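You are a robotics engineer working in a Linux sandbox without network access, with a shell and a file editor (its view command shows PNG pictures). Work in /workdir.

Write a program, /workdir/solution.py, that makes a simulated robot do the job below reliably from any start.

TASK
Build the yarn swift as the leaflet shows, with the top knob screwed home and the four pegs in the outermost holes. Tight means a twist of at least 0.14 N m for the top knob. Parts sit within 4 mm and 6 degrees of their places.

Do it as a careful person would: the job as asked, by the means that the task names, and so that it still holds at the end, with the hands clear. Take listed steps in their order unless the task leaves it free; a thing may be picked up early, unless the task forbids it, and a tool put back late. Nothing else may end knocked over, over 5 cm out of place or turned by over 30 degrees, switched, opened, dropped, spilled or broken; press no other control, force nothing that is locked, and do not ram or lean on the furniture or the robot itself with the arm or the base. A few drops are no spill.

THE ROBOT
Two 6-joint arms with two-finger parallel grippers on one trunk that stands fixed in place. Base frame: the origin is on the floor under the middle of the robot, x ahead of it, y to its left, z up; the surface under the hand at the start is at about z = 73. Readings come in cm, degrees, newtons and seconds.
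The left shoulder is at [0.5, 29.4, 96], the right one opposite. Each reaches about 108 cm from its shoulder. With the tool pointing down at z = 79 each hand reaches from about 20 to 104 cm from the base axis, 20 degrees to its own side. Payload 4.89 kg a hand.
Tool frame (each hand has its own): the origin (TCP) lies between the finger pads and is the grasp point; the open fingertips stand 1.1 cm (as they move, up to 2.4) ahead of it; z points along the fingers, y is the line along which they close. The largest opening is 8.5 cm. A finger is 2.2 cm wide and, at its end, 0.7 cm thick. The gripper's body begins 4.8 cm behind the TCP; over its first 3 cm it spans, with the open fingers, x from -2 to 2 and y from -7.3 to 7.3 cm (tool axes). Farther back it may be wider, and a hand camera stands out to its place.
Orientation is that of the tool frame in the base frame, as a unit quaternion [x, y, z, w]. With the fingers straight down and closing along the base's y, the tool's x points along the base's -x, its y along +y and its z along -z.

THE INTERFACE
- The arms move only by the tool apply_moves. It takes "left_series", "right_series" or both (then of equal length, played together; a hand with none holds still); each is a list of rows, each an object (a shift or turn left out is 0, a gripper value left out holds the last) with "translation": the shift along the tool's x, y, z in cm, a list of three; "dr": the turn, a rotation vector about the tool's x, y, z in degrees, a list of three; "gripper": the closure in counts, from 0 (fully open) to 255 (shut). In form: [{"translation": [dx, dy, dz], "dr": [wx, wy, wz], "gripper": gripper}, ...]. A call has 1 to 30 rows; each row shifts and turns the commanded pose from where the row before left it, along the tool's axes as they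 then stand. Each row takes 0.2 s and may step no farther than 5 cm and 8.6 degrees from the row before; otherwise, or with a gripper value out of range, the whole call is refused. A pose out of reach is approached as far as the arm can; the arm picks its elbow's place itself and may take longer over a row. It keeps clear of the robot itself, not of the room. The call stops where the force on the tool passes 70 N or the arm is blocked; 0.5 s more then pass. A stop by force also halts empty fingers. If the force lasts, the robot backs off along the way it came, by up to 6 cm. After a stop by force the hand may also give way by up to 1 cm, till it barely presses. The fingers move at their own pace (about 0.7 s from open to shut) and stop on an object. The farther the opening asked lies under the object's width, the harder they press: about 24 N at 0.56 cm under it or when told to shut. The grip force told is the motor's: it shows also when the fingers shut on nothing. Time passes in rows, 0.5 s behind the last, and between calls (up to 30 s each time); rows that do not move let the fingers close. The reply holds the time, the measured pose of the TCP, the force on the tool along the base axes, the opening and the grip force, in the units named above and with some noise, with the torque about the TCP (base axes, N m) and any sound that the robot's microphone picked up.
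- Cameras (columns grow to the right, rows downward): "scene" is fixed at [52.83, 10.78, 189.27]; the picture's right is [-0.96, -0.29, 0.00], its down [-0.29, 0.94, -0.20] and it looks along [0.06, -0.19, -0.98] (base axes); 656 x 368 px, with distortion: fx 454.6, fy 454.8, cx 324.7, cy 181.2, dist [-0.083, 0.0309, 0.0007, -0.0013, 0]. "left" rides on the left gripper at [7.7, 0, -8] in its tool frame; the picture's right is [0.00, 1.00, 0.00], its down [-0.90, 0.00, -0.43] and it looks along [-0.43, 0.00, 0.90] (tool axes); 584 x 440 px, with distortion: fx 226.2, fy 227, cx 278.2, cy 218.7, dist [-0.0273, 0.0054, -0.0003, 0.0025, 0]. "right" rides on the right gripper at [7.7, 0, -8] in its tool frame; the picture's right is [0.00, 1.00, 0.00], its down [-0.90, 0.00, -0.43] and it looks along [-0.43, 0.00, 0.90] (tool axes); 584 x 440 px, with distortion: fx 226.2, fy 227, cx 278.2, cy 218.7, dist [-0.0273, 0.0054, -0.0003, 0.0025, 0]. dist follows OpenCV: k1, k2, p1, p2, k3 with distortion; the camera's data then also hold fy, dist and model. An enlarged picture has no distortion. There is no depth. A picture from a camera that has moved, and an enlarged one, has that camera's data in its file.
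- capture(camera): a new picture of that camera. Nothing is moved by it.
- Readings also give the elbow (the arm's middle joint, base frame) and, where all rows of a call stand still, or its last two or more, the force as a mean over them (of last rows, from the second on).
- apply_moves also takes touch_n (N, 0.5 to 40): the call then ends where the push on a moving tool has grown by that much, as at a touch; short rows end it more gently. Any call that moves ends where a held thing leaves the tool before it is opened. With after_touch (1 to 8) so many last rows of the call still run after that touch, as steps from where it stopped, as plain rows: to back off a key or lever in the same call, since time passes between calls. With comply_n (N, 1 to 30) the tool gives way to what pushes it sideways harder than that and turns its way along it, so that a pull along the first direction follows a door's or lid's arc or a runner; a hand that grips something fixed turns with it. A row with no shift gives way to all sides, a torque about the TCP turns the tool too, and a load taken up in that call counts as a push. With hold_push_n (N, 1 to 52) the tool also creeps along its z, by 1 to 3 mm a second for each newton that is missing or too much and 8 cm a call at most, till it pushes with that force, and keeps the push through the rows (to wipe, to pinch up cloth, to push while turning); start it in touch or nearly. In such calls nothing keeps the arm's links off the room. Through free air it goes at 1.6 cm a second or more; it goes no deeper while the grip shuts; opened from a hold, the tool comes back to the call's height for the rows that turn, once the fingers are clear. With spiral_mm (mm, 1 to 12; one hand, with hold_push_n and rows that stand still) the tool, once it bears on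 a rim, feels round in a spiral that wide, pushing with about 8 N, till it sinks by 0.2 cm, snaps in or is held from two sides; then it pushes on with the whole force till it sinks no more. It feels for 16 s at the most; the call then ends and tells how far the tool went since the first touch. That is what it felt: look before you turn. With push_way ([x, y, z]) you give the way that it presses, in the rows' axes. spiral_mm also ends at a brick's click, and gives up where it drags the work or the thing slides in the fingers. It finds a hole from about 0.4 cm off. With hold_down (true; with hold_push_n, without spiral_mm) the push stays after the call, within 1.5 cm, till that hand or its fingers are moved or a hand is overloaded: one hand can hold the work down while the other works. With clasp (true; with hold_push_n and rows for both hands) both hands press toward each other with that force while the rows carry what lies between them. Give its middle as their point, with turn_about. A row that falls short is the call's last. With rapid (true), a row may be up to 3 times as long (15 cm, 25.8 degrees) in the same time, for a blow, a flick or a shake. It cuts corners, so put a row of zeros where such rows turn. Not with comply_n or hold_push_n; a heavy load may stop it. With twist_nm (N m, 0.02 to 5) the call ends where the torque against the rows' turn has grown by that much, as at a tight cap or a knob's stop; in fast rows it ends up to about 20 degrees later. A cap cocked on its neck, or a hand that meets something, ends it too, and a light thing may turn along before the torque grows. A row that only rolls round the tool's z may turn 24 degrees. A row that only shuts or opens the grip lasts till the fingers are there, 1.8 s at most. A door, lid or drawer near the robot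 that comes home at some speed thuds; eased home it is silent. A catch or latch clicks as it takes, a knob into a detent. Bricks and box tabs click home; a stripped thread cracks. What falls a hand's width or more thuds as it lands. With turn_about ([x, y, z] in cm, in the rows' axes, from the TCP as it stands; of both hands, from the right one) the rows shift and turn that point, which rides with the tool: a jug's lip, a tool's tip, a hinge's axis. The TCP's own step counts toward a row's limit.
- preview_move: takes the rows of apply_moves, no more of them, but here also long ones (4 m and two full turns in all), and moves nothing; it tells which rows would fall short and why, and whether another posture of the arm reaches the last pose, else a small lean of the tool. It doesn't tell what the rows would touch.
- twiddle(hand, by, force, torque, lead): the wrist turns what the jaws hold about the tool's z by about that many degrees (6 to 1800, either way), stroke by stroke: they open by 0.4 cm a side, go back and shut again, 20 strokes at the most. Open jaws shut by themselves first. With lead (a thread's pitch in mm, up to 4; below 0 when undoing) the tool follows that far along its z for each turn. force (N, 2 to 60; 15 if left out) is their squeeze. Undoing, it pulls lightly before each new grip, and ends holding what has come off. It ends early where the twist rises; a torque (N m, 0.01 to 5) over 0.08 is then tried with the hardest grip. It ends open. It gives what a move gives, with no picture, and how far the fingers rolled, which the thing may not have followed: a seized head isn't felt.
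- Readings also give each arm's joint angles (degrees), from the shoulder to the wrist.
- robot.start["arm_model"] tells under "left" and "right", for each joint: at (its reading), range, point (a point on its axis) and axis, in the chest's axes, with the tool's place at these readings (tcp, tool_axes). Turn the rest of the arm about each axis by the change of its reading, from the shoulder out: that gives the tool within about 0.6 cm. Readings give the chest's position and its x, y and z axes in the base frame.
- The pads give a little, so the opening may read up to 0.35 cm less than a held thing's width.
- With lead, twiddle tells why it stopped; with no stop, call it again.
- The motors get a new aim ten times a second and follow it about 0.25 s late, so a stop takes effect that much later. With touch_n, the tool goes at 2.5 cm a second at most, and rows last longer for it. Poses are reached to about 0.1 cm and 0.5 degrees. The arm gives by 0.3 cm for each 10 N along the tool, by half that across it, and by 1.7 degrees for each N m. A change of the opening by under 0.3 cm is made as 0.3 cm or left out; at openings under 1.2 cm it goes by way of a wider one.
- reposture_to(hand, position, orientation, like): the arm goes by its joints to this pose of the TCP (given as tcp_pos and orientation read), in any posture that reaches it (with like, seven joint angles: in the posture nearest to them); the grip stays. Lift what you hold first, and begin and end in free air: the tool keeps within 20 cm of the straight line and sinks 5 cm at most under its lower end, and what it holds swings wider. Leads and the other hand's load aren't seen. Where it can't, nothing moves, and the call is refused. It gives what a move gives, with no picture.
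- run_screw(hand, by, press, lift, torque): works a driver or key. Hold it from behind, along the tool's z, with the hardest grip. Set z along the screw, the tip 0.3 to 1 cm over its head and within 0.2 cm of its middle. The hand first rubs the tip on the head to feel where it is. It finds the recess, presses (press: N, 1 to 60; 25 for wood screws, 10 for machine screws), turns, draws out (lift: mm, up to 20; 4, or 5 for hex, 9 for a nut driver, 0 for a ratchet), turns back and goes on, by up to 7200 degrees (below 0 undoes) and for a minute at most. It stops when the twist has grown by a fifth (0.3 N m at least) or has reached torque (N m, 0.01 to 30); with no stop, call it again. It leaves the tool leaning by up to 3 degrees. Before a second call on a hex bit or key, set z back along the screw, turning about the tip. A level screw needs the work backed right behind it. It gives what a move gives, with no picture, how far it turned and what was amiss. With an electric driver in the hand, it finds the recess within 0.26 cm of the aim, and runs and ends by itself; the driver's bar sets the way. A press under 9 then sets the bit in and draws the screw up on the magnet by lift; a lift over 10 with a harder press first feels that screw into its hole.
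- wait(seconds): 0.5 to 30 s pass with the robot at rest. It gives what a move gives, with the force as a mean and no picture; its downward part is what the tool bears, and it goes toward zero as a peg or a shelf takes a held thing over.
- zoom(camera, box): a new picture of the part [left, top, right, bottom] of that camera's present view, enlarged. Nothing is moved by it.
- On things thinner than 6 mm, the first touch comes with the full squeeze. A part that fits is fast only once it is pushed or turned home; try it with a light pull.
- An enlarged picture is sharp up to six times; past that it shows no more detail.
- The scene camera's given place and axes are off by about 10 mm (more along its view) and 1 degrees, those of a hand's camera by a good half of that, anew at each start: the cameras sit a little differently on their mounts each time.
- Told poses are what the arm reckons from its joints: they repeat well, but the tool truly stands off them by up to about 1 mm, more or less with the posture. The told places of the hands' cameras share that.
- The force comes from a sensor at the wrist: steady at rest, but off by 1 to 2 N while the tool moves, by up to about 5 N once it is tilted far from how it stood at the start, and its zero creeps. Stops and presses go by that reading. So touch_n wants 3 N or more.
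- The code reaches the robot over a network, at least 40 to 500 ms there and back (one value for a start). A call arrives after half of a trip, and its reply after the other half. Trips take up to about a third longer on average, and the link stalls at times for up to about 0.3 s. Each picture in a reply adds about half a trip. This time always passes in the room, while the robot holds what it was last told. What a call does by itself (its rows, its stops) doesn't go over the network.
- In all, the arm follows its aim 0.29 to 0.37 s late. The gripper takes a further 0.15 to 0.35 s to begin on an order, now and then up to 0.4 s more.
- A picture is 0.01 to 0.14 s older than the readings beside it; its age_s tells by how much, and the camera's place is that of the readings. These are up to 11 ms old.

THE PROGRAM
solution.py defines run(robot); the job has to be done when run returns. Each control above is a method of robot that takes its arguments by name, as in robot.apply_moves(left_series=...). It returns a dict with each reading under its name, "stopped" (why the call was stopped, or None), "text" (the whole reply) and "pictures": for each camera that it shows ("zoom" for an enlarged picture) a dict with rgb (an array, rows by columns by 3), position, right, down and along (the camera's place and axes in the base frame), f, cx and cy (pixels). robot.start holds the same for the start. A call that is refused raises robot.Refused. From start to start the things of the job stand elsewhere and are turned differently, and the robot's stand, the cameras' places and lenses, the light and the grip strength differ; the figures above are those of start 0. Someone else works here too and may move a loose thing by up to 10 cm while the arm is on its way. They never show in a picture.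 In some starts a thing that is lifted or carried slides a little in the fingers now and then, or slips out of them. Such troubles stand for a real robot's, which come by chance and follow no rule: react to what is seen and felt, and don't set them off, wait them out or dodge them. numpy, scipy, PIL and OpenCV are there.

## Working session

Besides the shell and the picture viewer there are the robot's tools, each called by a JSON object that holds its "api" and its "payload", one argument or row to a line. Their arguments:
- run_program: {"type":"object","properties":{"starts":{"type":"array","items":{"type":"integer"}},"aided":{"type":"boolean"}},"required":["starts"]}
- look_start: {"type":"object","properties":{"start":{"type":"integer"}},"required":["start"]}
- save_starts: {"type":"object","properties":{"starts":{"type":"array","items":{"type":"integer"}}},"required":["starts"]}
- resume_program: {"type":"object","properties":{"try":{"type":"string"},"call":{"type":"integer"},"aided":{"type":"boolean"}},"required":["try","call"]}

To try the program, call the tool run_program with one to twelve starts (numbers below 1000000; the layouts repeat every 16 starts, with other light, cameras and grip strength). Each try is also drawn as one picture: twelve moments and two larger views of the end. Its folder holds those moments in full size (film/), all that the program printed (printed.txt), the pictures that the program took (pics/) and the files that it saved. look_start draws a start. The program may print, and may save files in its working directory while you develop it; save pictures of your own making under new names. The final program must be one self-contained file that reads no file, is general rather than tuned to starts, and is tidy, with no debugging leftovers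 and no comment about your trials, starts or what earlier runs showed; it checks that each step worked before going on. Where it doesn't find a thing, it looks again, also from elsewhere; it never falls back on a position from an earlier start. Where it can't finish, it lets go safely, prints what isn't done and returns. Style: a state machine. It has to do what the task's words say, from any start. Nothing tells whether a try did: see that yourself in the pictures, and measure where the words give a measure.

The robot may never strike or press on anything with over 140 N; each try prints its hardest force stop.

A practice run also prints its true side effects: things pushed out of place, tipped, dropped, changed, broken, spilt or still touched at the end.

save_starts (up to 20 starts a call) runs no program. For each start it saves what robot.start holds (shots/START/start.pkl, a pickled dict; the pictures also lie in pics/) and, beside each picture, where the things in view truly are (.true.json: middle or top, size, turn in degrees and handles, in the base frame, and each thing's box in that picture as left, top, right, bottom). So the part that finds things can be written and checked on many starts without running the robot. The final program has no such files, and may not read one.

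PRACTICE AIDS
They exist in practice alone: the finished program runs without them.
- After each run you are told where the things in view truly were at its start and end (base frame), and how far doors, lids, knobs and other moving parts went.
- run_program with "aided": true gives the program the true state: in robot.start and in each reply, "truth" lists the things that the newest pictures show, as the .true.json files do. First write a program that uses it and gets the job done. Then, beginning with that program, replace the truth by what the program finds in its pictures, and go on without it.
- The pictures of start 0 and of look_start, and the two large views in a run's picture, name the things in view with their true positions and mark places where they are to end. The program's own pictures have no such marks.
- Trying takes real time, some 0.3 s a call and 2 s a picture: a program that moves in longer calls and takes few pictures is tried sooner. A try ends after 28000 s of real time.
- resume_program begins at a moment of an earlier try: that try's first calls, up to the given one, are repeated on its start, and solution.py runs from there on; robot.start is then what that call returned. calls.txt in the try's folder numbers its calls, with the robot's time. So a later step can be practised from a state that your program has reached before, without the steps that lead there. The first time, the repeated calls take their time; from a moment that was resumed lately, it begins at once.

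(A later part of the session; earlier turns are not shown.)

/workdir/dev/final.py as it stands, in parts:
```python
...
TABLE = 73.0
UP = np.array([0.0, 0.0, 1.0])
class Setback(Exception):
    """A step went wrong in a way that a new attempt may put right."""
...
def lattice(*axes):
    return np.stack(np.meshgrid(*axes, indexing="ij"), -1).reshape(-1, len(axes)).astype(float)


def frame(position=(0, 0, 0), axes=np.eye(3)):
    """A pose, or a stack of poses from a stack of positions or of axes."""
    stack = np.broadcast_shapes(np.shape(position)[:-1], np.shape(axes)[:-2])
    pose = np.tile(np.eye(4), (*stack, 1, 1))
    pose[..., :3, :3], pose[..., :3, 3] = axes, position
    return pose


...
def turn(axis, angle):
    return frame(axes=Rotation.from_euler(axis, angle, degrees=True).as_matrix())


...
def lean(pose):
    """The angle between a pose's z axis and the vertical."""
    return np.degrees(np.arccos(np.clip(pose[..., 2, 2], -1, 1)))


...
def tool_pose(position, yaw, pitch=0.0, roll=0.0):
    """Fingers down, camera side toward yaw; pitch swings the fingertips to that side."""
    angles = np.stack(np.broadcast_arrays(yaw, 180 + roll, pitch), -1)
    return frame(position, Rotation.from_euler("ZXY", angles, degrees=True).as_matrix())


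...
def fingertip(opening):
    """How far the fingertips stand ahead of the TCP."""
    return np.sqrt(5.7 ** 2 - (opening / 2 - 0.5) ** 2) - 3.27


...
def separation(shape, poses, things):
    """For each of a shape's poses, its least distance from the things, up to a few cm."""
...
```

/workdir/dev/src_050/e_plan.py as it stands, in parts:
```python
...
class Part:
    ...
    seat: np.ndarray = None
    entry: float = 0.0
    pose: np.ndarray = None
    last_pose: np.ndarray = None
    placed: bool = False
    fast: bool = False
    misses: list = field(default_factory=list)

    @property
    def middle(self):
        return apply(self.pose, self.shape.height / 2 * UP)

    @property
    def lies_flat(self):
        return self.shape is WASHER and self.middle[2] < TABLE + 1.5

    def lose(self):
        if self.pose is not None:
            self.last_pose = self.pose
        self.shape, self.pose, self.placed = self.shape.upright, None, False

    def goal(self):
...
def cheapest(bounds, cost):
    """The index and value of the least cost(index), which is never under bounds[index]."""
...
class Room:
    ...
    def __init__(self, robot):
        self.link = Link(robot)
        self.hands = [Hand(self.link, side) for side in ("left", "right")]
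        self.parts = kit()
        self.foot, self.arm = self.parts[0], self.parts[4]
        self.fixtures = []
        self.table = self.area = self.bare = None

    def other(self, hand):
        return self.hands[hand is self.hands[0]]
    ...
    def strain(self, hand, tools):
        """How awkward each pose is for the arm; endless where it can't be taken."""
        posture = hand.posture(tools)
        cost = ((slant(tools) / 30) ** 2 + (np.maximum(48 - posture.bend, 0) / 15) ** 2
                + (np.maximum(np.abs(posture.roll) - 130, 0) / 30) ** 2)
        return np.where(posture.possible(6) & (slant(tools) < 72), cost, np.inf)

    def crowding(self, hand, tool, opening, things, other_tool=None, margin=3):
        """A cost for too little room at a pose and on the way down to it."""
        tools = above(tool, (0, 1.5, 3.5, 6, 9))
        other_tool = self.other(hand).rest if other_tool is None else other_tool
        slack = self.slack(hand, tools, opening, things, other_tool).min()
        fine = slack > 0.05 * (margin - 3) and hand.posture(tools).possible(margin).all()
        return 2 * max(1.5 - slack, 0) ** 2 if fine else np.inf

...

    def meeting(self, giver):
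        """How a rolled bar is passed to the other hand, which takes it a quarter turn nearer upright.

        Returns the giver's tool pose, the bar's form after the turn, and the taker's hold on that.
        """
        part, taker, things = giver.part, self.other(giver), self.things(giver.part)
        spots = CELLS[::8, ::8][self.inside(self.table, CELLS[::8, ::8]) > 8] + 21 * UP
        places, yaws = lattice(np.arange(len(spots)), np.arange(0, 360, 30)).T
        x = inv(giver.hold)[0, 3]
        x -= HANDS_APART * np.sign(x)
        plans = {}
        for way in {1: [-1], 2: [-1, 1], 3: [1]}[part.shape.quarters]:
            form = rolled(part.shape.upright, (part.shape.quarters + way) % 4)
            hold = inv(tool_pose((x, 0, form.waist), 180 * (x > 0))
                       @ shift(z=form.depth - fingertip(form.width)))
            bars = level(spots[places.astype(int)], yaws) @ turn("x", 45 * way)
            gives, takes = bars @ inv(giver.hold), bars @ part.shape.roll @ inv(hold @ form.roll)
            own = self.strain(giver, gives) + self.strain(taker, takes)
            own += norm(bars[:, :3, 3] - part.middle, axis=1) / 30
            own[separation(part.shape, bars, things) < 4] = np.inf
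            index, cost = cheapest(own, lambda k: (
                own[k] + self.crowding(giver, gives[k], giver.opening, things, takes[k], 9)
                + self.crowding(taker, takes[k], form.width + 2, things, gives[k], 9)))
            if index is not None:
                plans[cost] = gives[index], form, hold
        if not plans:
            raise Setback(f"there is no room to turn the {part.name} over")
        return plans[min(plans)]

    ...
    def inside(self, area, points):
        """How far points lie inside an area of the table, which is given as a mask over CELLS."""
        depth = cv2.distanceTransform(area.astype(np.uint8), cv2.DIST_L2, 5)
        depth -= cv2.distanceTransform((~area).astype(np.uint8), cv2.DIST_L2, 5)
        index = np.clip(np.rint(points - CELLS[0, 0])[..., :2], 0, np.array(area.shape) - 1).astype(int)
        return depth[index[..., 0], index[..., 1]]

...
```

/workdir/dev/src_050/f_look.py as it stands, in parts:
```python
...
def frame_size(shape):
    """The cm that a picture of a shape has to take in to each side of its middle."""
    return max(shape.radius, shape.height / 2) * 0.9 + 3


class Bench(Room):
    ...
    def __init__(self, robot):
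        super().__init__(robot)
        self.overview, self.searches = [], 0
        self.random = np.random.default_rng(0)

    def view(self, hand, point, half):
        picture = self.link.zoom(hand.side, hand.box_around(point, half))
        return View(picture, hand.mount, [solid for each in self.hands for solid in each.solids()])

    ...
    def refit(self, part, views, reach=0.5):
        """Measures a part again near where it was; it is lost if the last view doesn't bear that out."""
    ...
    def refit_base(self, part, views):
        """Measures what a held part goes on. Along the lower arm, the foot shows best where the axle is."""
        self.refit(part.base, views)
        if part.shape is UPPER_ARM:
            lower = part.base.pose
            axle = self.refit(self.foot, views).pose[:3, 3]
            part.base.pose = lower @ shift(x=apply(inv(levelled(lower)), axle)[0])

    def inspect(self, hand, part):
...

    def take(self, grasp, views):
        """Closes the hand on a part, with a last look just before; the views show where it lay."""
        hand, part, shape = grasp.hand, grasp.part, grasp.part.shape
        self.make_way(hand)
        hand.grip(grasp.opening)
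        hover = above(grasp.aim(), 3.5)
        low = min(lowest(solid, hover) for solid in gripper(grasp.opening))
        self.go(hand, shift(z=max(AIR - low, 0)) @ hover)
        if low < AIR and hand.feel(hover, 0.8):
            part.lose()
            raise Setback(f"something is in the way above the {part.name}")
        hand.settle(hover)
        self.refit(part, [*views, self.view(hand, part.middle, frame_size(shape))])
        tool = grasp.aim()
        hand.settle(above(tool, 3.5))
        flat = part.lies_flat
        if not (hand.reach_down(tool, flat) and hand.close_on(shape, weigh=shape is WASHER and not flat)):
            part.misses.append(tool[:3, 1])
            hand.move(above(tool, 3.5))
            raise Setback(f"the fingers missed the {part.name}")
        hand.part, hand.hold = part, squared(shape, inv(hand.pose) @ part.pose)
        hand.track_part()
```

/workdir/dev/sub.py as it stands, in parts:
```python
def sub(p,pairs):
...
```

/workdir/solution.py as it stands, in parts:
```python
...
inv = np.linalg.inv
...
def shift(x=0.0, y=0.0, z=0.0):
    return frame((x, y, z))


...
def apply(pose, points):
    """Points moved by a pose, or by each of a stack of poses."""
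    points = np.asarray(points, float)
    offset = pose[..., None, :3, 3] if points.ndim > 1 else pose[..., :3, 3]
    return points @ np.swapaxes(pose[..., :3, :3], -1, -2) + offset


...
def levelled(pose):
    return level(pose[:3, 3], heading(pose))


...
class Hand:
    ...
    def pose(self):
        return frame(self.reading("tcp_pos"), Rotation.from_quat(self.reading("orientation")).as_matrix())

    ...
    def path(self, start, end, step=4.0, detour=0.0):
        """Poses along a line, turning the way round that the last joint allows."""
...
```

```bash
cd /workdir && python - <<'EOF'
import sys; sys.path.insert(0,'dev')
from sub import sub
sub('src/f_look.py',[('''            axle = self.refit(self.foot, views).pose[:3, 3]
            part.base.pose = lower @ shift(x=apply(inv(levelled(lower)), axle)[0])
''','''            self.refit(self.foot, views)
            part.base.pose = lower @ shift(x=(inv(levelled(lower)) @ self.foot.pose)[0, 3])
''')])
EOF
dev/mk.sh; (timeout 570 python dev/mock.py 8 > dev/o0.txt 2>&1 & timeout 570 python dev/mock.py 13 > dev/o1.txt 2>&1; wait); tail -n 4 dev/o0.txt dev/o1.txt | cut -c1-200; dev/mk.sh final; rm -rf dev/src_050; cp -r src dev/src_050; grep -c "DEV HOOK" solution.py
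```

```text
==> dev/o0.txt <==
== 8
The yarn swift is built.
   site 8/-10 fault 10.6->0.0; cro:L p0 s0; spa:L p9 s10; was:R p19 s19; low:L p-10 s9; upp:L p-10 s9; kno:R* p-15 s21; kno:R p0 s0; TIGHT r 0.3/5.4; peg:L p0 s0; peg:L p0 s0; peg:L p-20 s20; peg:L p0
   sim 1254s calls 356 pics 206 cpu 35s

==> dev/o1.txt <==
== 13
The yarn swift is built.
   site 4/-25 fault 8.5->1.3; cro:L p0 s0; spa:L p-18 s21; was:L p20 s19; low:L p0 s0; upp:L p0 s0; kno:L p10 s21; TIGHT l 0.3/inf; peg:L p0 s0; peg:L p0 s0; peg:L p0 s0; peg:L p9 s9
   sim 1132s calls 321 pics 198 cpu 20s
0
```

{"api": "run_program", "payload": {
  "starts": [200,207,192,193,194,195,197,198,201,202,205,206]
}}

```text
start 200: the program ran to its end; ended at 1893 s after 891 calls; force stops 0; side effects: none; picture: runs/050_start200/film.png
truly, at the start (base frame, cm): swift foot middle [75.3, -1.8, 76.8], turned -152.0 degrees; cross foot middle [48.3, -21.7, 74.9], turned -45.0 degrees; spacer middle [33.6, -28.7, 74.6], turned 139.0 degrees; brass washer middle [43.1, -24.0, 74.9], turned -135.0 degrees; swift arm middle [96.1, 15.8, 75.5], turned -30.0 degrees; swift arm middle [99.4, 21.5, 75.5], turned -30.0 degrees; yarn peg middle [31.8, -20.5, 79.7], turned -135.0 degrees; yarn peg middle [36.1, -24.7, 79.7], turned -135.0 degrees; yarn peg middle [40.3, -29.0, 79.7], turned -135.0 degrees; yarn peg middle [44.5, -33.2, 79.7], turned -135.0 degrees; top knob middle [54.9, -41.1, 74.8], turned 29.0 degrees; leaflet middle [81.7, -29.8, 86.3], turned -140.0 degrees; parts board middle [44.2, -25.8, 74.3], turned -135.0 degrees
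truly, at the end (base frame, cm): swift foot middle [69.1, 4.2, 76.8], turned -147.0 degrees; cross foot middle [69.1, 4.2, 74.1], turned -57.0 degrees; spacer middle [69.2, 4.3, 76.3], turned 147.0 degrees; brass washer middle [69.1, 4.2, 77.6], turned 11.0 degrees; swift arm middle [69.1, 4.2, 78.7], turned -100.0 degrees; swift arm middle [69.1, 4.3, 78.7], turned -10.0 degrees; yarn peg middle [88.3, 0.8, 83.7], turned -116.0 degrees; yarn peg middle [72.6, 23.4, 83.7], turned -130.0 degrees; yarn peg middle [65.6, -14.9, 83.7], turned -131.0 degrees; yarn peg middle [49.9, 7.9, 83.7], turned -131.0 degrees; top knob middle [69.1, 4.3, 81.1], turned -44.0 degrees
The foot stands ready.
The cross foot is on.
The spacer is on.
The washer is on.
The lower arm is on.
The upper arm is on.
Setback in pick: the knob is not where it was.
The knob is on.
The knob is tight.
The peg in the lower arm is on.
The peg in the lower arm is on.
Both pegs of the lower arm are home.
The peg in the upper arm is on.
The peg in the upper arm is on.
Both pegs of the upper arm are home.
The yarn swift is built.

start 207: the program ran to its end; ended at 1749 s after 778 calls; force stops 0; side effects: none; picture: runs/050_start207/film.png
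truly, at the start (base frame, cm): swift foot middle [63.3, -7.8, 76.8], turned 146.0 degrees; cross foot middle [51.2, -28.1, 74.9], turned -49.0 degrees; spacer middle [33.8, -23.3, 74.9], turned 54.0 degrees; brass washer middle [44.0, -31.4, 74.9], turned -134.0 degrees; swift arm middle [100.7, 16.1, 73.9], turned -57.0 degrees; swift arm middle [92.8, 17.9, 75.5], turned -57.0 degrees; yarn peg middle [32.6, -28.0, 79.7], turned -134.0 degrees; yarn peg middle [36.9, -32.2, 79.7], turned -134.0 degrees; yarn peg middle [41.2, -36.4, 79.7], turned -134.0 degrees; yarn peg middle [45.5, -40.6, 79.7], turned -134.0 degrees; top knob middle [48.1, -36.6, 75.2], turned 117.0 degrees; parts board middle [45.0, -33.1, 74.3], turned -134.0 degrees; leaflet middle [89.5, -33.6, 86.3], turned -140.0 degrees; parts board middle [90.0, 16.1, 73.8], turned -147.0 degrees
truly, at the end (base frame, cm): swift foot middle [63.3, -7.9, 76.8], turned 145.0 degrees; cross foot middle [63.3, -7.9, 74.1], turned 56.0 degrees; spacer middle [63.3, -7.9, 76.3], turned 49.0 degrees; swift arm middle [63.3, -8.0, 78.7], turned 10.0 degrees; swift arm middle [63.3, -8.0, 78.7], turned -79.0 degrees; yarn peg middle [59.7, 11.2, 83.7], turned -139.0 degrees; yarn peg middle [82.4, -4.5, 83.7], turned -139.0 degrees; yarn peg middle [44.1, -11.5, 83.7], turned -143.0 degrees; yarn peg middle [66.9, -27.1, 83.7], turned -142.0 degrees; top knob middle [63.3, -7.9, 81.1], turned 122.0 degrees; parts board middle [45.0, -33.1, 74.3], turned -134.0 degrees
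The foot stands ready.
The cross foot is on.
The spacer is on.
The washer is on.
The lower arm is on.
The upper arm is on.
The knob is on.
The knob is tight.
The peg in the lower arm is on.
The peg in the lower arm is on.
Both pegs of the lower arm are home.
The peg in the upper arm is on.
The peg in the upper arm is on.
Both pegs of the upper arm are home.
The yarn swift is built.

start 192: the program ran to its end; ended at 696 s after 269 calls; force stops 0; side effects: none; picture: runs/050_start192/film.png
truly, at the start (base frame, cm): swift foot middle [74.1, -0.8, 76.8], turned -100.0 degrees; cross foot middle [45.8, -23.4, 74.9], turned -43.0 degrees; spacer middle [43.7, -30.2, 74.9], turned 37.0 degrees; brass washer middle [40.7, -25.9, 74.9], turned -133.0 degrees; swift arm middle [94.2, 11.3, 75.5], turned -48.0 degrees; swift arm middle [99.2, 15.7, 75.5], turned -48.0 degrees; yarn peg middle [29.3, -22.8, 79.7], turned -133.0 degrees; yarn peg middle [33.7, -26.9, 79.7], turned -133.0 degrees; yarn peg middle [38.1, -31.0, 79.7], turned -133.0 degrees; yarn peg middle [42.5, -35.1, 79.7], turned -133.0 degrees; top knob middle [51.2, -40.5, 75.2], turned 48.0 degrees; leaflet middle [84.2, -35.9, 86.3], turned -139.0 degrees; parts board middle [41.8, -27.6, 74.3], turned -133.0 degrees
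truly, at the end (base frame, cm): swift foot middle [72.2, 3.2, 76.8], turned -100.0 degrees; cross foot middle [72.2, 3.1, 74.1], turned -10.0 degrees; spacer middle [66.4, -1.5, 74.6], turned -30.0 degrees; brass washer middle [40.7, -25.9, 74.9], turned -133.0 degrees; swift arm middle [94.2, 11.3, 75.5], turned -48.0 degrees; swift arm middle [99.2, 15.7, 75.5], turned -48.0 degrees; yarn peg middle [29.3, -22.8, 79.7], turned -133.0 degrees; yarn peg middle [33.7, -26.9, 79.7], turned -133.0 degrees; yarn peg middle [38.1, -31.0, 79.7], turned -133.0 degrees; yarn peg middle [42.5, -35.1, 79.7], turned -133.0 degrees; top knob middle [51.2, -40.5, 75.2], turned 48.0 degrees
The foot stands ready.
The cross foot is on.
Setback in place: the spacer slipped out of the fingers.
Setback in pick: no hand can take the spacer.
Setback in pick: no hand can take the spacer.
Setback in pick: no hand can take the spacer.
Setback in pick: no hand can take the spacer.
Setback in pick: no hand can take the spacer.
Setback in pick: no hand can take the spacer.
Setback in pick: no hand can take the spacer.
Setback in pick: no hand can take the spacer.
Setback in pick: no hand can take the spacer.
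Setback in pick: no hand can take the spacer.
Setback in pick: no hand can take the spacer.
Setback in pick: no hand can take the spacer.
Setback in pick: no hand can take the spacer.
Setback in pick: no hand can take the spacer.
Setback in pick: no hand can take the spacer.
Not done: spacer, washer, lower arm, upper arm, knob, peg in the lower arm, peg in the lower arm, peg in the upper arm, peg in the upper arm.

start 193: the program ran to its end; ended at 1654 s after 824 calls; force stops 0; side effects: none; picture: runs/050_start193/film.png
truly, at the start (base frame, cm): swift foot middle [73.2, 18.2, 76.8], turned -14.0 degrees; cross foot middle [69.5, -16.2, 74.9], turned 0.0 degrees; spacer middle [52.9, -18.4, 74.7], turned -20.0 degrees; brass washer middle [67.5, -21.5, 74.9], turned -90.0 degrees; swift arm middle [70.1, 38.3, 75.5], turned 1.0 degrees; swift arm middle [75.0, 46.8, 75.5], turned 0.0 degrees; yarn peg middle [57.0, -27.0, 79.7], turned -90.0 degrees; yarn peg middle [63.0, -27.0, 79.7], turned -90.0 degrees; yarn peg middle [69.0, -27.0, 79.7], turned -90.0 degrees; yarn peg middle [75.0, -27.0, 79.7], turned -90.0 degrees; top knob middle [85.4, -26.7, 75.2], turned 46.0 degrees; parts board middle [75.0, 43.5, 73.8], turned -90.0 degrees; parts board middle [69.5, -22.0, 74.3], turned -90.0 degrees; leaflet middle [107.5, 11.0, 86.3], turned -90.0 degrees
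truly, at the end (base frame, cm): swift foot middle [69.5, 14.3, 76.8], turned -15.0 degrees; cross foot middle [69.5, 14.3, 74.1], turned -104.0 degrees; spacer middle [69.5, 14.3, 76.3], turned -96.0 degrees; brass washer middle [69.5, 14.3, 77.6], turned -1.0 degrees; swift arm middle [69.4, 14.3, 78.7], turned 30.0 degrees; swift arm middle [69.4, 14.3, 78.7], turned -60.0 degrees; yarn peg middle [59.6, 31.2, 83.7], turned -89.0 degrees; yarn peg middle [86.3, 24.1, 83.7], turned -91.0 degrees; yarn peg middle [52.6, 4.5, 83.7], turned -93.0 degrees; yarn peg middle [79.3, -2.6, 83.7], turned -87.0 degrees; top knob middle [69.5, 14.3, 81.1], turned 51.0 degrees
The foot stands ready.
The cross foot is on.
The spacer is on.
The washer is on.
The lower arm is on.
The upper arm is on.
The knob is on.
The knob is tight.
The peg in the lower arm is on.
The peg in the lower arm is on.
Both pegs of the lower arm are home.
The peg in the upper arm is on.
The peg in the upper arm is on.
Both pegs of the upper arm are home.
The yarn swift is built.

start 194: the program ran to its end; ended at 2067 s after 916 calls; force stops 0; side effects: none; picture: runs/050_start194/film.png
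truly, at the start (base frame, cm): swift foot middle [75.5, 18.3, 76.8], turned 155.0 degrees; cross foot middle [48.4, -6.0, 74.9], turned -43.0 degrees; spacer middle [36.2, -3.0, 74.9], turned -133.0 degrees; brass washer middle [43.3, -8.6, 74.9], turned -133.0 degrees; swift arm middle [89.9, 30.8, 75.5], turned -62.0 degrees; swift arm middle [95.7, 33.9, 75.5], turned -62.0 degrees; yarn peg middle [31.9, -5.5, 79.7], turned -133.0 degrees; yarn peg middle [36.3, -9.6, 79.7], turned -133.0 degrees; yarn peg middle [40.7, -13.6, 79.7], turned -133.0 degrees; yarn peg middle [45.1, -17.7, 79.7], turned -133.0 degrees; top knob middle [53.1, -26.2, 74.9], turned -156.0 degrees; leaflet middle [83.0, -21.0, 86.3], turned -123.0 degrees; parts board middle [92.8, 32.3, 73.8], turned -152.0 degrees; parts board middle [44.4, -10.3, 74.3], turned -133.0 degrees
truly, at the end (base frame, cm): swift foot middle [71.4, 20.3, 76.8], turned 145.0 degrees; cross foot middle [71.4, 20.3, 74.1], turned -125.0 degrees; spacer middle [71.4, 20.3, 76.3], turned 102.0 degrees; brass washer middle [71.4, 20.3, 77.6], turned -47.0 degrees; swift arm middle [71.4, 20.3, 78.7], turned 9.0 degrees; swift arm middle [71.3, 20.3, 78.7], turned -81.0 degrees; yarn peg middle [68.3, 39.7, 83.7], turned -141.0 degrees; yarn peg middle [52.1, 17.3, 83.7], turned -139.0 degrees; yarn peg middle [90.6, 23.4, 83.7], turned -127.0 degrees; yarn peg middle [74.4, 1.1, 83.7], turned -139.0 degrees; top knob middle [71.4, 20.3, 81.1], turned -175.0 degrees
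The foot stands ready.
The cross foot is on.
The spacer is on.
The washer is on.
The lower arm is on.
The upper arm is on.
Setback in pick: the knob is not where it was.
The knob is on.
The knob is tight.
The peg in the lower arm is on.
The peg in the lower arm is on.
Both pegs of the lower arm are home.
Setback in place: the peg in the upper arm slipped out of the fingers.
The peg in the upper arm is on.
Setback in place: the peg in the upper arm did not go home.
The peg in the upper arm is on.
Both pegs of the upper arm are home.
The yarn swift is built.

start 195: the program ran to its end; ended at 1851 s after 797 calls; force stops 0; side effects: none; picture: runs/050_start195/film.png
truly, at the start (base frame, cm): swift foot middle [69.7, 14.3, 76.8], turned -34.0 degrees; cross foot middle [50.1, -6.2, 74.9], turned -45.0 degrees; spacer middle [38.1, -2.6, 74.9], turned -135.0 degrees; brass washer middle [44.9, -8.5, 74.9], turned -135.0 degrees; swift arm middle [87.8, 30.4, 75.0], turned -67.0 degrees; swift arm middle [96.6, 35.7, 75.5], turned -53.0 degrees; yarn peg middle [33.6, -4.9, 79.7], turned -135.0 degrees; yarn peg middle [37.8, -9.1, 79.7], turned -135.0 degrees; yarn peg middle [42.1, -13.4, 79.7], turned -135.0 degrees; yarn peg middle [46.3, -17.7, 79.7], turned -135.0 degrees; top knob middle [52.1, -18.6, 75.2], turned 67.0 degrees; parts board middle [46.0, -10.3, 74.3], turned -135.0 degrees; leaflet middle [86.1, -13.1, 86.3], turned -134.0 degrees
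truly, at the end (base frame, cm): swift foot middle [65.7, 18.1, 76.8], turned -38.0 degrees; cross foot middle [65.7, 18.2, 74.1], turned -128.0 degrees; spacer middle [65.7, 18.1, 76.3], turned -127.0 degrees; brass washer middle [65.8, 18.1, 77.6], turned -150.0 degrees; swift arm middle [65.7, 18.1, 78.7], turned 7.0 degrees; swift arm middle [65.7, 18.1, 78.7], turned -83.0 degrees; yarn peg middle [68.1, -1.3, 83.7], turned -143.0 degrees; yarn peg middle [63.3, 37.4, 83.7], turned -129.0 degrees; yarn peg middle [85.0, 20.5, 83.7], turned -128.0 degrees; yarn peg middle [46.4, 15.6, 83.7], turned -144.0 degrees; top knob middle [65.7, 18.1, 81.1], turned 67.0 degrees
The foot stands ready.
The cross foot is on.
The spacer is on.
The washer is on.
The lower arm is on.
The upper arm is on.
The knob is on.
The knob is tight.
The peg in the lower arm is on.
The peg in the lower arm is on.
Both pegs of the lower arm are home.
The peg in the upper arm is on.
The peg in the upper arm is on.
Both pegs of the upper arm are home.
The yarn swift is built.

start 197: the program ran to its end; ended at 1545 s after 756 calls; force stops 0; side effects: none; picture: runs/050_start197/film.png
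truly, at the start (base frame, cm): swift foot middle [67.4, 5.3, 76.8], turned -68.0 degrees; cross foot middle [50.5, -5.6, 74.9], turned -51.0 degrees; spacer middle [38.4, 6.2, 74.6], turned -175.0 degrees; brass washer middle [45.2, -7.4, 74.9], turned -141.0 degrees; swift arm middle [88.5, 30.8, 75.5], turned -59.0 degrees; swift arm middle [94.2, 34.3, 75.5], turned -59.0 degrees; yarn peg middle [34.3, -2.7, 79.7], turned -141.0 degrees; yarn peg middle [38.1, -7.4, 79.7], turned -141.0 degrees; yarn peg middle [41.8, -12.0, 79.7], turned -141.0 degrees; yarn peg middle [45.6, -16.7, 79.7], turned -141.0 degrees; top knob middle [49.3, -22.2, 75.2], turned 166.0 degrees; parts board middle [46.0, -9.2, 74.3], turned -141.0 degrees; leaflet middle [87.2, -13.9, 86.3], turned -128.0 degrees; parts board middle [91.4, 32.6, 73.8], turned -149.0 degrees
truly, at the end (base frame, cm): swift foot middle [63.4, 9.4, 76.8], turned -54.0 degrees; cross foot middle [63.4, 9.4, 74.1], turned 37.0 degrees; spacer middle [63.3, 9.4, 76.3], turned 179.0 degrees; brass washer middle [63.3, 9.4, 77.6], turned -167.0 degrees; swift arm middle [63.3, 9.4, 78.7], turned -8.0 degrees; swift arm middle [63.3, 9.4, 78.7], turned -99.0 degrees; yarn peg middle [60.5, -9.9, 83.7], turned -135.0 degrees; yarn peg middle [66.2, 28.7, 83.7], turned -134.0 degrees; yarn peg middle [82.6, 6.6, 83.7], turned -149.0 degrees; yarn peg middle [44.0, 12.2, 83.7], turned -134.0 degrees; top knob middle [63.4, 9.4, 81.1], turned -179.0 degrees
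The foot stands ready.
The cross foot is on.
The spacer is on.
The washer is on.
The lower arm is on.
The upper arm is on.
The knob is on.
The knob is tight.
The peg in the lower arm is on.
The peg in the lower arm is on.
Both pegs of the lower arm are home.
The peg in the upper arm is on.
The peg in the upper arm is on.
Both pegs of the upper arm are home.
The yarn swift is built.

start 198: the program ran to its end; ended at 1589 s after 786 calls; force stops 0; side effects: none; picture: runs/050_start198/film.png
truly, at the start (base frame, cm): swift foot middle [71.6, 2.5, 76.8], turned 66.0 degrees; cross foot middle [51.8, -11.1, 74.9], turned -45.0 degrees; spacer middle [39.8, -7.6, 74.9], turned -135.0 degrees; brass washer middle [46.7, -13.4, 74.9], turned -135.0 degrees; swift arm middle [92.2, 28.2, 75.5], turned -52.0 degrees; swift arm middle [97.4, 32.2, 75.5], turned -52.0 degrees; yarn peg middle [35.4, -9.9, 79.7], turned -135.0 degrees; yarn peg middle [39.6, -14.1, 79.7], turned -135.0 degrees; yarn peg middle [43.8, -18.4, 79.7], turned -135.0 degrees; yarn peg middle [48.1, -22.6, 79.7], turned -135.0 degrees; top knob middle [55.5, -31.8, 74.9], turned 25.0 degrees; parts board middle [47.7, -15.2, 74.3], turned -135.0 degrees; parts board middle [94.8, 30.2, 73.8], turned -142.0 degrees
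truly, at the end (base frame, cm): swift foot middle [65.7, 4.7, 76.8], turned 51.0 degrees; cross foot middle [65.7, 4.7, 74.1], turned -40.0 degrees; spacer middle [65.8, 4.7, 76.3], turned -126.0 degrees; brass washer middle [65.8, 4.7, 77.6], turned 136.0 degrees; swift arm middle [65.7, 4.7, 78.7], turned -82.0 degrees; swift arm middle [65.7, 4.8, 78.7], turned -172.0 degrees; yarn peg middle [46.4, 2.2, 83.7], turned -129.0 degrees; yarn peg middle [68.3, -14.6, 83.7], turned -128.0 degrees; yarn peg middle [63.1, 24.0, 83.7], turned -127.0 degrees; yarn peg middle [85.1, 7.4, 83.7], turned 128.0 degrees; top knob middle [65.7, 4.7, 81.1], turned 36.0 degrees
The foot stands ready.
The cross foot is on.
The spacer is on.
The washer is on.
The lower arm is on.
The upper arm is on.
The knob is on.
The knob is tight.
The peg in the lower arm is on.
The peg in the lower arm is on.
Both pegs of the lower arm are home.
The peg in the upper arm is on.
The peg in the upper arm is on.
Both pegs of the upper arm are home.
The yarn swift is built.

start 201: the program ran to its end; ended at 1594 s after 819 calls; force stops 0; side effects: none; picture: runs/050_start201/film.png
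truly, at the start (base frame, cm): swift foot middle [58.9, 5.0, 76.8], turned 66.0 degrees; cross foot middle [57.6, -20.9, 74.9], turned -178.0 degrees; spacer middle [39.6, -20.8, 74.9], turned -72.0 degrees; brass washer middle [53.3, -26.7, 74.9], turned -91.0 degrees; swift arm middle [65.9, 39.2, 75.5], turned 10.0 degrees; swift arm middle [64.8, 45.7, 75.5], turned 10.0 degrees; yarn peg middle [42.7, -32.0, 79.7], turned -91.0 degrees; yarn peg middle [48.7, -32.1, 79.7], turned -91.0 degrees; yarn peg middle [54.7, -32.2, 79.7], turned -91.0 degrees; yarn peg middle [60.7, -32.3, 79.7], turned -91.0 degrees; top knob middle [60.5, -27.9, 75.2], turned 168.0 degrees; leaflet middle [90.8, 6.9, 86.3], turned -86.0 degrees; parts board middle [65.3, 42.5, 73.8], turned -80.0 degrees; parts board middle [55.3, -27.2, 74.3], turned -91.0 degrees
truly, at the end (base frame, cm): swift foot middle [56.8, 4.9, 76.8], turned 77.0 degrees; cross foot middle [56.8, 4.9, 74.1], turned 167.0 degrees; spacer middle [56.8, 4.9, 76.3], turned -70.0 degrees; swift arm middle [56.8, 5.0, 78.7], turned -59.0 degrees; swift arm middle [56.8, 4.9, 78.7], turned 30.0 degrees; yarn peg middle [73.8, 14.7, 83.7], turned -91.0 degrees; yarn peg middle [46.9, 21.8, 83.7], turned -91.0 degrees; yarn peg middle [66.7, -11.8, 83.7], turned -89.0 degrees; yarn peg middle [39.9, -4.8, 83.7], turned -90.0 degrees; top knob middle [56.8, 4.9, 81.1], turned 179.0 degrees
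The foot stands ready.
The cross foot is on.
The spacer is on.
The washer is on.
The lower arm is on.
The upper arm is on.
The knob is on.
The knob is tight.
The peg in the lower arm is on.
The peg in the lower arm is on.
Both pegs of the lower arm are home.
The peg in the upper arm is on.
The peg in the upper arm is on.
Both pegs of the upper arm are home.
The yarn swift is built.

start 202: the program ran to its end; ended at 1571 s after 806 calls; force stops 0; side effects: none; picture: runs/050_start202/film.png
truly, at the start (base frame, cm): swift foot middle [58.4, -5.3, 76.8], turned 92.0 degrees; cross foot middle [44.7, -16.7, 74.9], turned -51.0 degrees; spacer middle [34.3, -14.3, 74.9], turned 41.0 degrees; brass washer middle [39.3, -18.5, 74.9], turned -141.0 degrees; swift arm middle [84.5, 17.2, 75.5], turned -31.0 degrees; swift arm middle [89.8, 20.7, 75.5], turned -32.0 degrees; yarn peg middle [28.4, -13.8, 79.7], turned -141.0 degrees; yarn peg middle [32.2, -18.5, 79.7], turned -141.0 degrees; yarn peg middle [35.9, -23.1, 79.7], turned -141.0 degrees; yarn peg middle [39.7, -27.8, 79.7], turned -141.0 degrees; top knob middle [43.4, -24.3, 75.2], turned 143.0 degrees; parts board middle [40.2, -20.4, 74.3], turned -141.0 degrees; leaflet middle [81.5, -29.8, 86.3], turned -125.0 degrees; parts board middle [88.1, 17.9, 73.8], turned -122.0 degrees
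truly, at the end (base frame, cm): swift foot middle [58.3, -1.3, 76.8], turned 81.0 degrees; cross foot middle [58.3, -1.3, 74.1], turned -9.0 degrees; spacer middle [58.3, -1.3, 76.3], turned 46.0 degrees; brass washer middle [58.3, -1.2, 77.6], turned -93.0 degrees; swift arm middle [58.4, -1.3, 78.7], turned -55.0 degrees; swift arm middle [58.3, -1.3, 78.7], turned 35.0 degrees; yarn peg middle [47.2, 14.7, 83.7], turned -135.0 degrees; yarn peg middle [69.6, -17.2, 83.7], turned -136.0 degrees; yarn peg middle [74.3, 9.8, 83.7], turned -134.0 degrees; yarn peg middle [42.3, -12.4, 83.7], turned -136.0 degrees; top knob middle [58.3, -1.3, 81.1], turned 157.0 degrees
The foot stands ready.
The cross foot is on.
The spacer is on.
The washer is on.
The lower arm is on.
The upper arm is on.
The knob is on.
The knob is tight.
The peg in the lower arm is on.
The peg in the lower arm is on.
Both pegs of the lower arm are home.
The peg in the upper arm is on.
The peg in the upper arm is on.
Both pegs of the upper arm are home.
The yarn swift is built.

start 205: the program ran to its end; ended at 1515 s after 830 calls; force stops 0; side effects: none; picture: runs/050_start205/film.png
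truly, at the start (base frame, cm): swift foot middle [49.0, 50.9, 76.8], turned -141.0 degrees; cross foot middle [45.5, 15.1, 74.9], turned -5.0 degrees; spacer middle [28.1, 10.5, 74.6], turned 83.0 degrees; brass washer middle [43.1, 10.0, 74.9], turned -95.0 degrees; swift arm middle [52.4, 74.5, 75.5], turned 5.0 degrees; swift arm middle [51.9, 81.1, 75.5], turned 5.0 degrees; yarn peg middle [32.1, 5.4, 79.7], turned -95.0 degrees; yarn peg middle [38.1, 4.9, 79.7], turned -95.0 degrees; yarn peg middle [44.1, 4.3, 79.7], turned -95.0 degrees; yarn peg middle [50.1, 3.8, 79.7], turned -95.0 degrees; top knob middle [60.8, -1.3, 74.9], turned 171.0 degrees; parts board middle [45.0, 9.3, 74.3], turned -95.0 degrees
truly, at the end (base frame, cm): swift foot middle [48.7, 55.1, 76.8], turned -125.0 degrees; cross foot middle [48.7, 55.1, 74.1], turned -35.0 degrees; spacer middle [48.7, 55.2, 76.3], turned 67.0 degrees; brass washer middle [48.8, 55.1, 77.6], turned -163.0 degrees; swift arm middle [48.8, 55.1, 78.7], turned -77.0 degrees; swift arm middle [48.8, 55.1, 78.7], turned 13.0 degrees; yarn peg middle [29.7, 50.9, 83.7], turned -117.0 degrees; yarn peg middle [67.8, 59.4, 83.7], turned -96.0 degrees; yarn peg middle [53.0, 36.2, 83.7], turned -92.0 degrees; yarn peg middle [44.5, 74.2, 83.7], turned -98.0 degrees; top knob middle [48.7, 55.1, 81.1], turned 166.0 degrees; parts board middle [52.2, 77.8, 73.8], turned -85.0 degrees
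The foot stands ready.
The cross foot is on.
The spacer is on.
The washer is on.
The lower arm is on.
The upper arm is on.
The knob is on.
The knob is tight.
Setback in pick: the peg in the lower arm slipped out of the fingers.
The peg in the lower arm is on.
The peg in the lower arm is on.
Both pegs of the lower arm are home.
The peg in the upper arm is on.
The peg in the upper arm is on.
Both pegs of the upper arm are home.
The yarn swift is built.

start 206: the program ran to its end; ended at 1770 s after 782 calls; force stops 0; side effects: none; picture: runs/050_start206/film.png
truly, at the start (base frame, cm): swift foot middle [70.5, -1.0, 76.8], turned -48.0 degrees; cross foot middle [47.8, -11.2, 74.8], turned 124.0 degrees; spacer middle [59.7, -33.8, 74.7], turned 139.0 degrees; brass washer middle [46.7, -20.5, 74.9], turned -135.0 degrees; swift arm middle [92.6, 18.0, 75.5], turned -48.0 degrees; swift arm middle [97.5, 22.4, 75.5], turned -48.0 degrees; yarn peg middle [35.4, -17.0, 79.7], turned -135.0 degrees; yarn peg middle [39.6, -21.2, 79.7], turned -135.0 degrees; yarn peg middle [43.8, -25.5, 79.7], turned -135.0 degrees; yarn peg middle [48.1, -29.7, 79.7], turned -135.0 degrees; top knob middle [57.7, -24.9, 75.2], turned -54.0 degrees; parts board middle [47.7, -22.3, 74.3], turned -135.0 degrees
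truly, at the end (base frame, cm): swift foot middle [70.3, -1.1, 76.8], turned -48.0 degrees; cross foot middle [70.3, -1.1, 74.1], turned 42.0 degrees; spacer middle [70.3, -1.1, 76.3], turned 138.0 degrees; brass washer middle [70.3, -1.1, 77.6], turned -175.0 degrees; swift arm middle [70.3, -1.1, 78.7], turned 178.0 degrees; swift arm middle [70.3, -1.0, 78.7], turned -92.0 degrees; yarn peg middle [71.1, 18.5, 83.7], turned -126.0 degrees; yarn peg middle [50.8, -0.3, 83.7], turned -137.0 degrees; yarn peg middle [89.8, -1.8, 83.7], turned -92.0 degrees; yarn peg middle [69.5, -20.4, 83.7], turned -137.0 degrees; top knob middle [70.3, -1.1, 81.1], turned -46.0 degrees
The foot stands ready.
The cross foot is on.
The spacer is on.
The washer is on.
The lower arm is on.
The upper arm is on.
Setback in pick: the knob is not where it was.
The knob is on.
The knob is tight.
The peg in the lower arm is on.
The peg in the lower arm is on.
Both pegs of the lower arm are home.
The peg in the upper arm is on.
The peg in the upper arm is on.
Both pegs of the upper arm are home.
The yarn swift is built.
```

```bash
cd /workdir; L=$(ls runs/050_start192/pics/*zoom.png | tail -4 | xargs -n1 basename | cut -c1-3 | sed 's/^0*//' | tr '\n' ' '); echo $L; python dev/pm.py 050_start192 4 400 $L; sed -n 262,310p src/b_shapes.py; sed -n 95,215p src/d_hand.py
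```

```text
304 306 308 310
SPACER = Lathe("pale", [(0.45, 0), (1.7, 0), (1.7, 2.2), (0.57, 2.2), (0.45, 2.1)], (1.4, 0.9))
WASHER = Lathe("brass", [(0.43, 0), (1.57, 0), (1.57, 0.4), (0.55, 0.4), (0.43, 0.3)], (0.2, 0.5))
KNOB = Lathe("pale", [(0, 0), (1.5, 0), (1.5, 1.0), (1.8, 1.4), (1.8, 2.4), (1.3, 2.9), (0, 2.9)],
             (1.9, 0.9))
PEG = Lathe("pale", [(0, 0), (0.4, 0), (0.5, 0.1), (0.5, TENON), (0.75, TENON + 0.01), (0.75, 9.9),
                     (1.0, 10.3), (1.0, 10.9), (0.6, 11.5), (0, 11.5)],
            (10.6, 1.6), shaft=(6.0, 3.5), soft=(6, 7))
COLLAR = Lathe("pale", [(0, 0), (1.05, 0), (1.05, TENON), (0, TENON)])
STAND = Boxes([(-0.7, 0.7, 0.7, 1.5, -0.9, 0)])
SWEEP = Lathe(None, [(0, 4), (7.5, 4), (7.5, 9), (10.5, 10), (10.5, 18), (0, 18)])
LEAFLET = Leaflet()
WALL = Boxes([(0, 40, 0, 300, -100, 200)], spacing=1000, berth=3.0)


def fingertip(opening):
    """How far the fingertips stand ahead of the TCP."""
    return np.sqrt(5.7 ** 2 - (opening / 2 - 0.5) ** 2) - 3.27


@lru_cache
def gripper(opening):
    """The fingers, and the rest of the gripper with its camera, in the tool's frame."""
    side, tip = opening / 2, fingertip(opening)
    fingers = Boxes([(-1.1, 1.1, side, side + 0.7, tip - 3.75, tip),
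                     (-0.75, 0.75, side, side + 1.3, tip - 3.75, tip - 0.6)], spacing=1.2)
    body = Boxes([(-1.6, 1.6, side + 0.1, side + 3.2, tip - 5.6, tip - 3.75),
                  (-1.9, 1.9, side, max(side + 3.2, 6.7), -9.5, tip - 5.6),
                  (-1.9, 1.9, 0, 4, -10, -4.8), (-3.8, 3.8, 0, 3.8, -20, -10),
                  (-5.9, -3, 0, 2, -12.2, -8.3), (6, 10, 0, 1.6, -12, -8.3)])
    return fingers, body


def separation(shape, poses, things):
    """For each of a shape's poses, its least distance from the things, up to a few cm."""
    least = np.full(len(poses), 5.0)
    for other, pose in things:
        local = inv(pose) @ poses
        near = other.distance(local[:, :3, 3]) < shape.extent + other.berth + 5
        if near.any():
            distance = np.minimum(other.distance(apply(local[near], shape.hull)).min(1),
                                  shape.distance(apply(inv(local[near]), other.hull)).min(1))
            least[near] = np.minimum(least[near], distance - other.berth)
    return least


def lowest(shape, poses):
    return apply(poses, shape.hull)[..., 2].min(-1)


        roll = np.arctan2((np.cross(back, across) * along).sum(1), (back * across).sum(1))
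        balls = [apply(poses, TOOL_BALLS), np.stack([wrist, joint, joint - offset / 2], 1),
                 np.linspace(joint - offset, elbow, 6, axis=1),
                 np.linspace(elbow + offset, self.base + offset, 5, axis=1)]
        return Posture(*np.degrees([swing, bend, roll]), self.span(joint), np.concatenate(balls, 1))

    def path(self, start, end, step=4.0, detour=0.0):
        """Poses along a line, turning the way round that the last joint allows."""
        ends = self.posture(np.array([start, end]))
        angles = tool_angles(start)
        change = tool_angles(end) - angles
        allowed = np.diff(ends.swing - ends.roll)[0]
        change[0] = allowed + wrap(change[0] - allowed)
        length = gap(start, end) + np.pi * detour
        count = int(np.ceil(max(1, length / step, np.abs(change).sum() / 8)))
        share = np.arange(1, count + 1)[:, None] / count
        points = start[:3, 3] + share * (end - start)[:3, 3]
        points += detour * np.sin(np.pi * share) * unit(self.rest[:3, 3] - points) * [1, 1, 0]
        return tool_pose(points, *(angles + share * change).T)

    def rows(self, path):
        steps = inv(np.array([self.pose, *path[:-1]])) @ path
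        return [{"translation": step[:3, 3].tolist(),
                 "dr": Rotation.from_matrix(step[:3, :3]).as_rotvec(degrees=True).tolist()}
                for step in steps]

    def play(self, rows, **options):
        """Runs rows and tells whether a touch ended them; any other stop is a setback."""
        for first in range(0, len(rows), 30):
            series = {f"{self.side}_series": rows[first:first + 30]}
            stopped = self.link.call("apply_moves", **series, **options)["stopped"]
            self.track_part()
            if stopped and not options:
                raise Setback(f"the {self.side} hand was {stopped}")
            if stopped:
                return True
        return False

    def track_part(self):
        """Keeps the held part's pose up to date and notices when it has left the fingers."""
        part = self.part
        if part is None:
            return
        part.pose = self.pose @ self.hold
        if self.opening < part.shape.slim - 0.6:
            self.release()
            part.lose()
            raise Setback(f"the {part.name} slipped out of the fingers")

    def follow(self, path):
        self.play(self.rows(path) + [{}] * 2)

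    def move(self, target, step=2.0):
        self.follow(self.path(self.pose, target, step))

    def settle(self, target):
        """Goes to a pose close by and takes up what is left of the error."""
        self.move(target, 1.0)
        for _ in range(3):
            if gap(self.pose, target) > 0.035:
                self.move(target)

    def feel(self, target, step=0.5, force=5.0):
        """Goes slowly toward a pose and tells whether a touch came first."""
        return self.play(self.rows(self.path(self.pose, target, step)), touch_n=force)

    def reach_down(self, target, to_surface):
        """Lowers the open fingers to a pose and tells whether nothing was in their way.

        With to_surface, they go on until they touch what a thin part lies on.
        """
        if to_surface:
            self.feel(above(target, -0.9), 0.2)
            return self.pose[2, 3] - target[2, 3] < 0.35
        if not self.feel(target):
            self.settle(target)
        elif gap(self.pose, target) > 0.7:
            return False
        else:
            self.rise(0.2)
        return True

    def rise(self, height, step=2.0):
        self.move(shift(z=height) @ self.pose, step)

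    def grip(self, opening):
        self.play([{"gripper": int(np.clip((8.53 - opening) / 0.0335, 0, 255))}, {}, {}])

    def release(self):
        part, self.part = self.part, None
        self.grip(part.shape.width + FINGER_PLAY)

    def let_go(self):
        self.release()
        self.move(above(self.pose, 4.0), 1.0)

    def heft(self):
        """The upthrust while the tool is lifted a little."""
        start = self.pose
        self.rise(0.8, 0.4)
        upthrust = self.upthrust
        self.move(start, 0.4)
        return upthrust

    def close_on(self, shape, weigh=False):
        """Shuts the fingers and tells whether they hold the shape; if not, they open again.

        With weigh, they also open if they have caught something heavy along with it.
        """
        opening, unloaded = self.opening, self.upthrust
        with suppress(Setback):
            self.grip(0)
        fits = shape.slim - 0.5 < self.opening < shape.width + 0.3
        if fits and not (weigh and self.heft() < unloaded - 2.3):
            return True
        self.grip(opening)
        return False

    def solids(self):
        return [(shape, self.pose) for shape in gripper(self.opening)]
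```

View /workdir/dev/m.png

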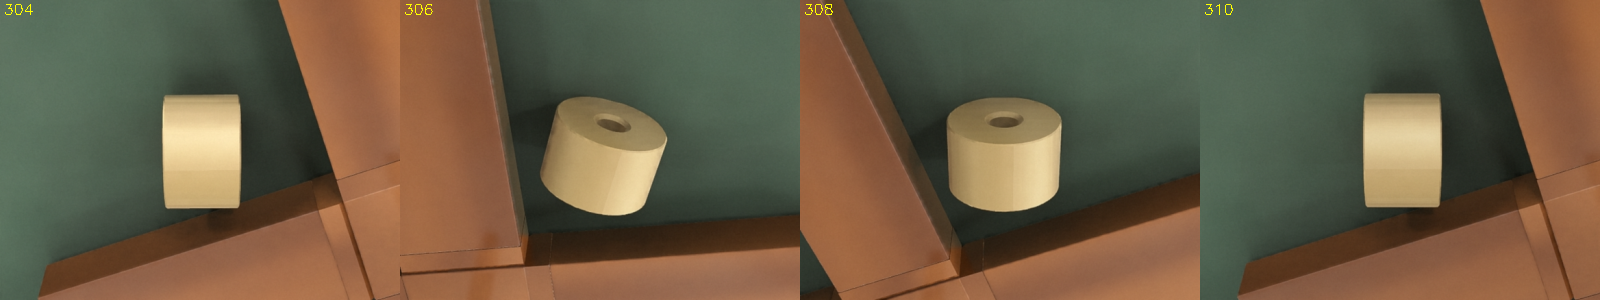

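```bash
cd /workdir && python - <<'EOF'
import sys; sys.path.insert(0,'dev')
from sub import sub
sub('src/e_plan.py',[('''    def lose(self):
''','''    @property
    def rolls(self):
        return isinstance(self.shape, Lathe) and 45 < lean(self.pose) < 135

    def lose(self):
'''),
('''        self.table = self.area = self.bare = None
''','''        self.table = self.area = self.bare = None
        self.random = np.random.default_rng(0)
'''),
('''    def meeting(self, giver):
''','''    def dragging(self, part):
        """How the shut fingertips, set on a low part, can draw it away from what hems it in.

        Returns the hand, its tool pose and the stroke, which ends before a part can roll out from under them.
        """
        shape, things, plans = part.shape, self.things(part), {}
        heights = apply(part.pose, shape.hull)[:, 2]
        way, lead, flip, pitch = lattice(np.arange(0, 360, 15), (-0.6, 0, 0.4), (0, 180), (-15, 0, 15)).T
        ways = apply(turn("z", way), (1, 0, 0))
        strokes = 2 * (0.9 - lead)[:, None] * ways
        tips = (*part.middle[:2], heights.max()) + lead[:, None] * ways
        tools = tool_pose(tips, way + flip, pitch) @ shift(z=-fingertip(0))
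        room = sum(separation(shape, frame(share * strokes) @ part.pose, things) for share in (0.3, 0.7))
        room += 0.3 * np.minimum(self.inside(self.bare, part.middle + strokes), 4)
        costs = (pitch / 8) ** 2 - 3 * room + self.random.uniform(0, 1, len(tools))
        for hand in self.hands if heights.min() < TABLE + 1.2 and heights.max() < TABLE + 5 else ():
            own = costs + self.strain(hand, tools)
            index, cost = cheapest(own, lambda k: own[k] + 0.2 * sum(
                self.crowding(hand, frame(move - 0.2 * UP) @ tools[k], 0, things) for move in (0, strokes[k])))
            if index is not None:
                plans[cost] = hand, tools[index], strokes[index]
        if not plans:
            raise Setback(f"no hand can take the {part.name}")
        return plans[min(plans)]

    def meeting(self, giver):
''')])
sub('src/f_look.py',[('''        self.random = np.random.default_rng(0)
''',''),
(('''    def take(self, grasp, views):''','''        self.refit(part, [*views, self.view(hand, part.middle, frame_size(shape))])
'''),'''@@''')])
EOF
cat dev/sub.py; grep -n "@@" -B3 -A14 src/f_look.py
```

```text
def sub(p,pairs):
    s=open(p).read()
    for a,b in pairs:
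        if isinstance(a,tuple):
            i=s.index(a[0]); j=s.index(a[1],i); s=s[:i]+b+s[j:]; continue
        assert s.count(a)==1,(p,a,s.count(a))
        s=s.replace(a,b)
    open(p,'w').write(s)
348-        return views + [self.view(hand, point, half)
349-                        for half in (17, 6 if isinstance(part.shape, Bar) else 4.5)]
350-
351:@@        self.refit(part, [*views, self.view(hand, part.middle, frame_size(shape))])
352-        tool = grasp.aim()
353-        hand.settle(above(tool, 3.5))
354-        flat = part.lies_flat
355-        if not (hand.reach_down(tool, flat) and hand.close_on(shape, weigh=shape is WASHER and not flat)):
356-            part.misses.append(tool[:3, 1])
357-            hand.move(above(tool, 3.5))
358-            raise Setback(f"the fingers missed the {part.name}")
359-        hand.part, hand.hold = part, squared(shape, inv(hand.pose) @ part.pose)
360-        hand.track_part()
361-
362-
```

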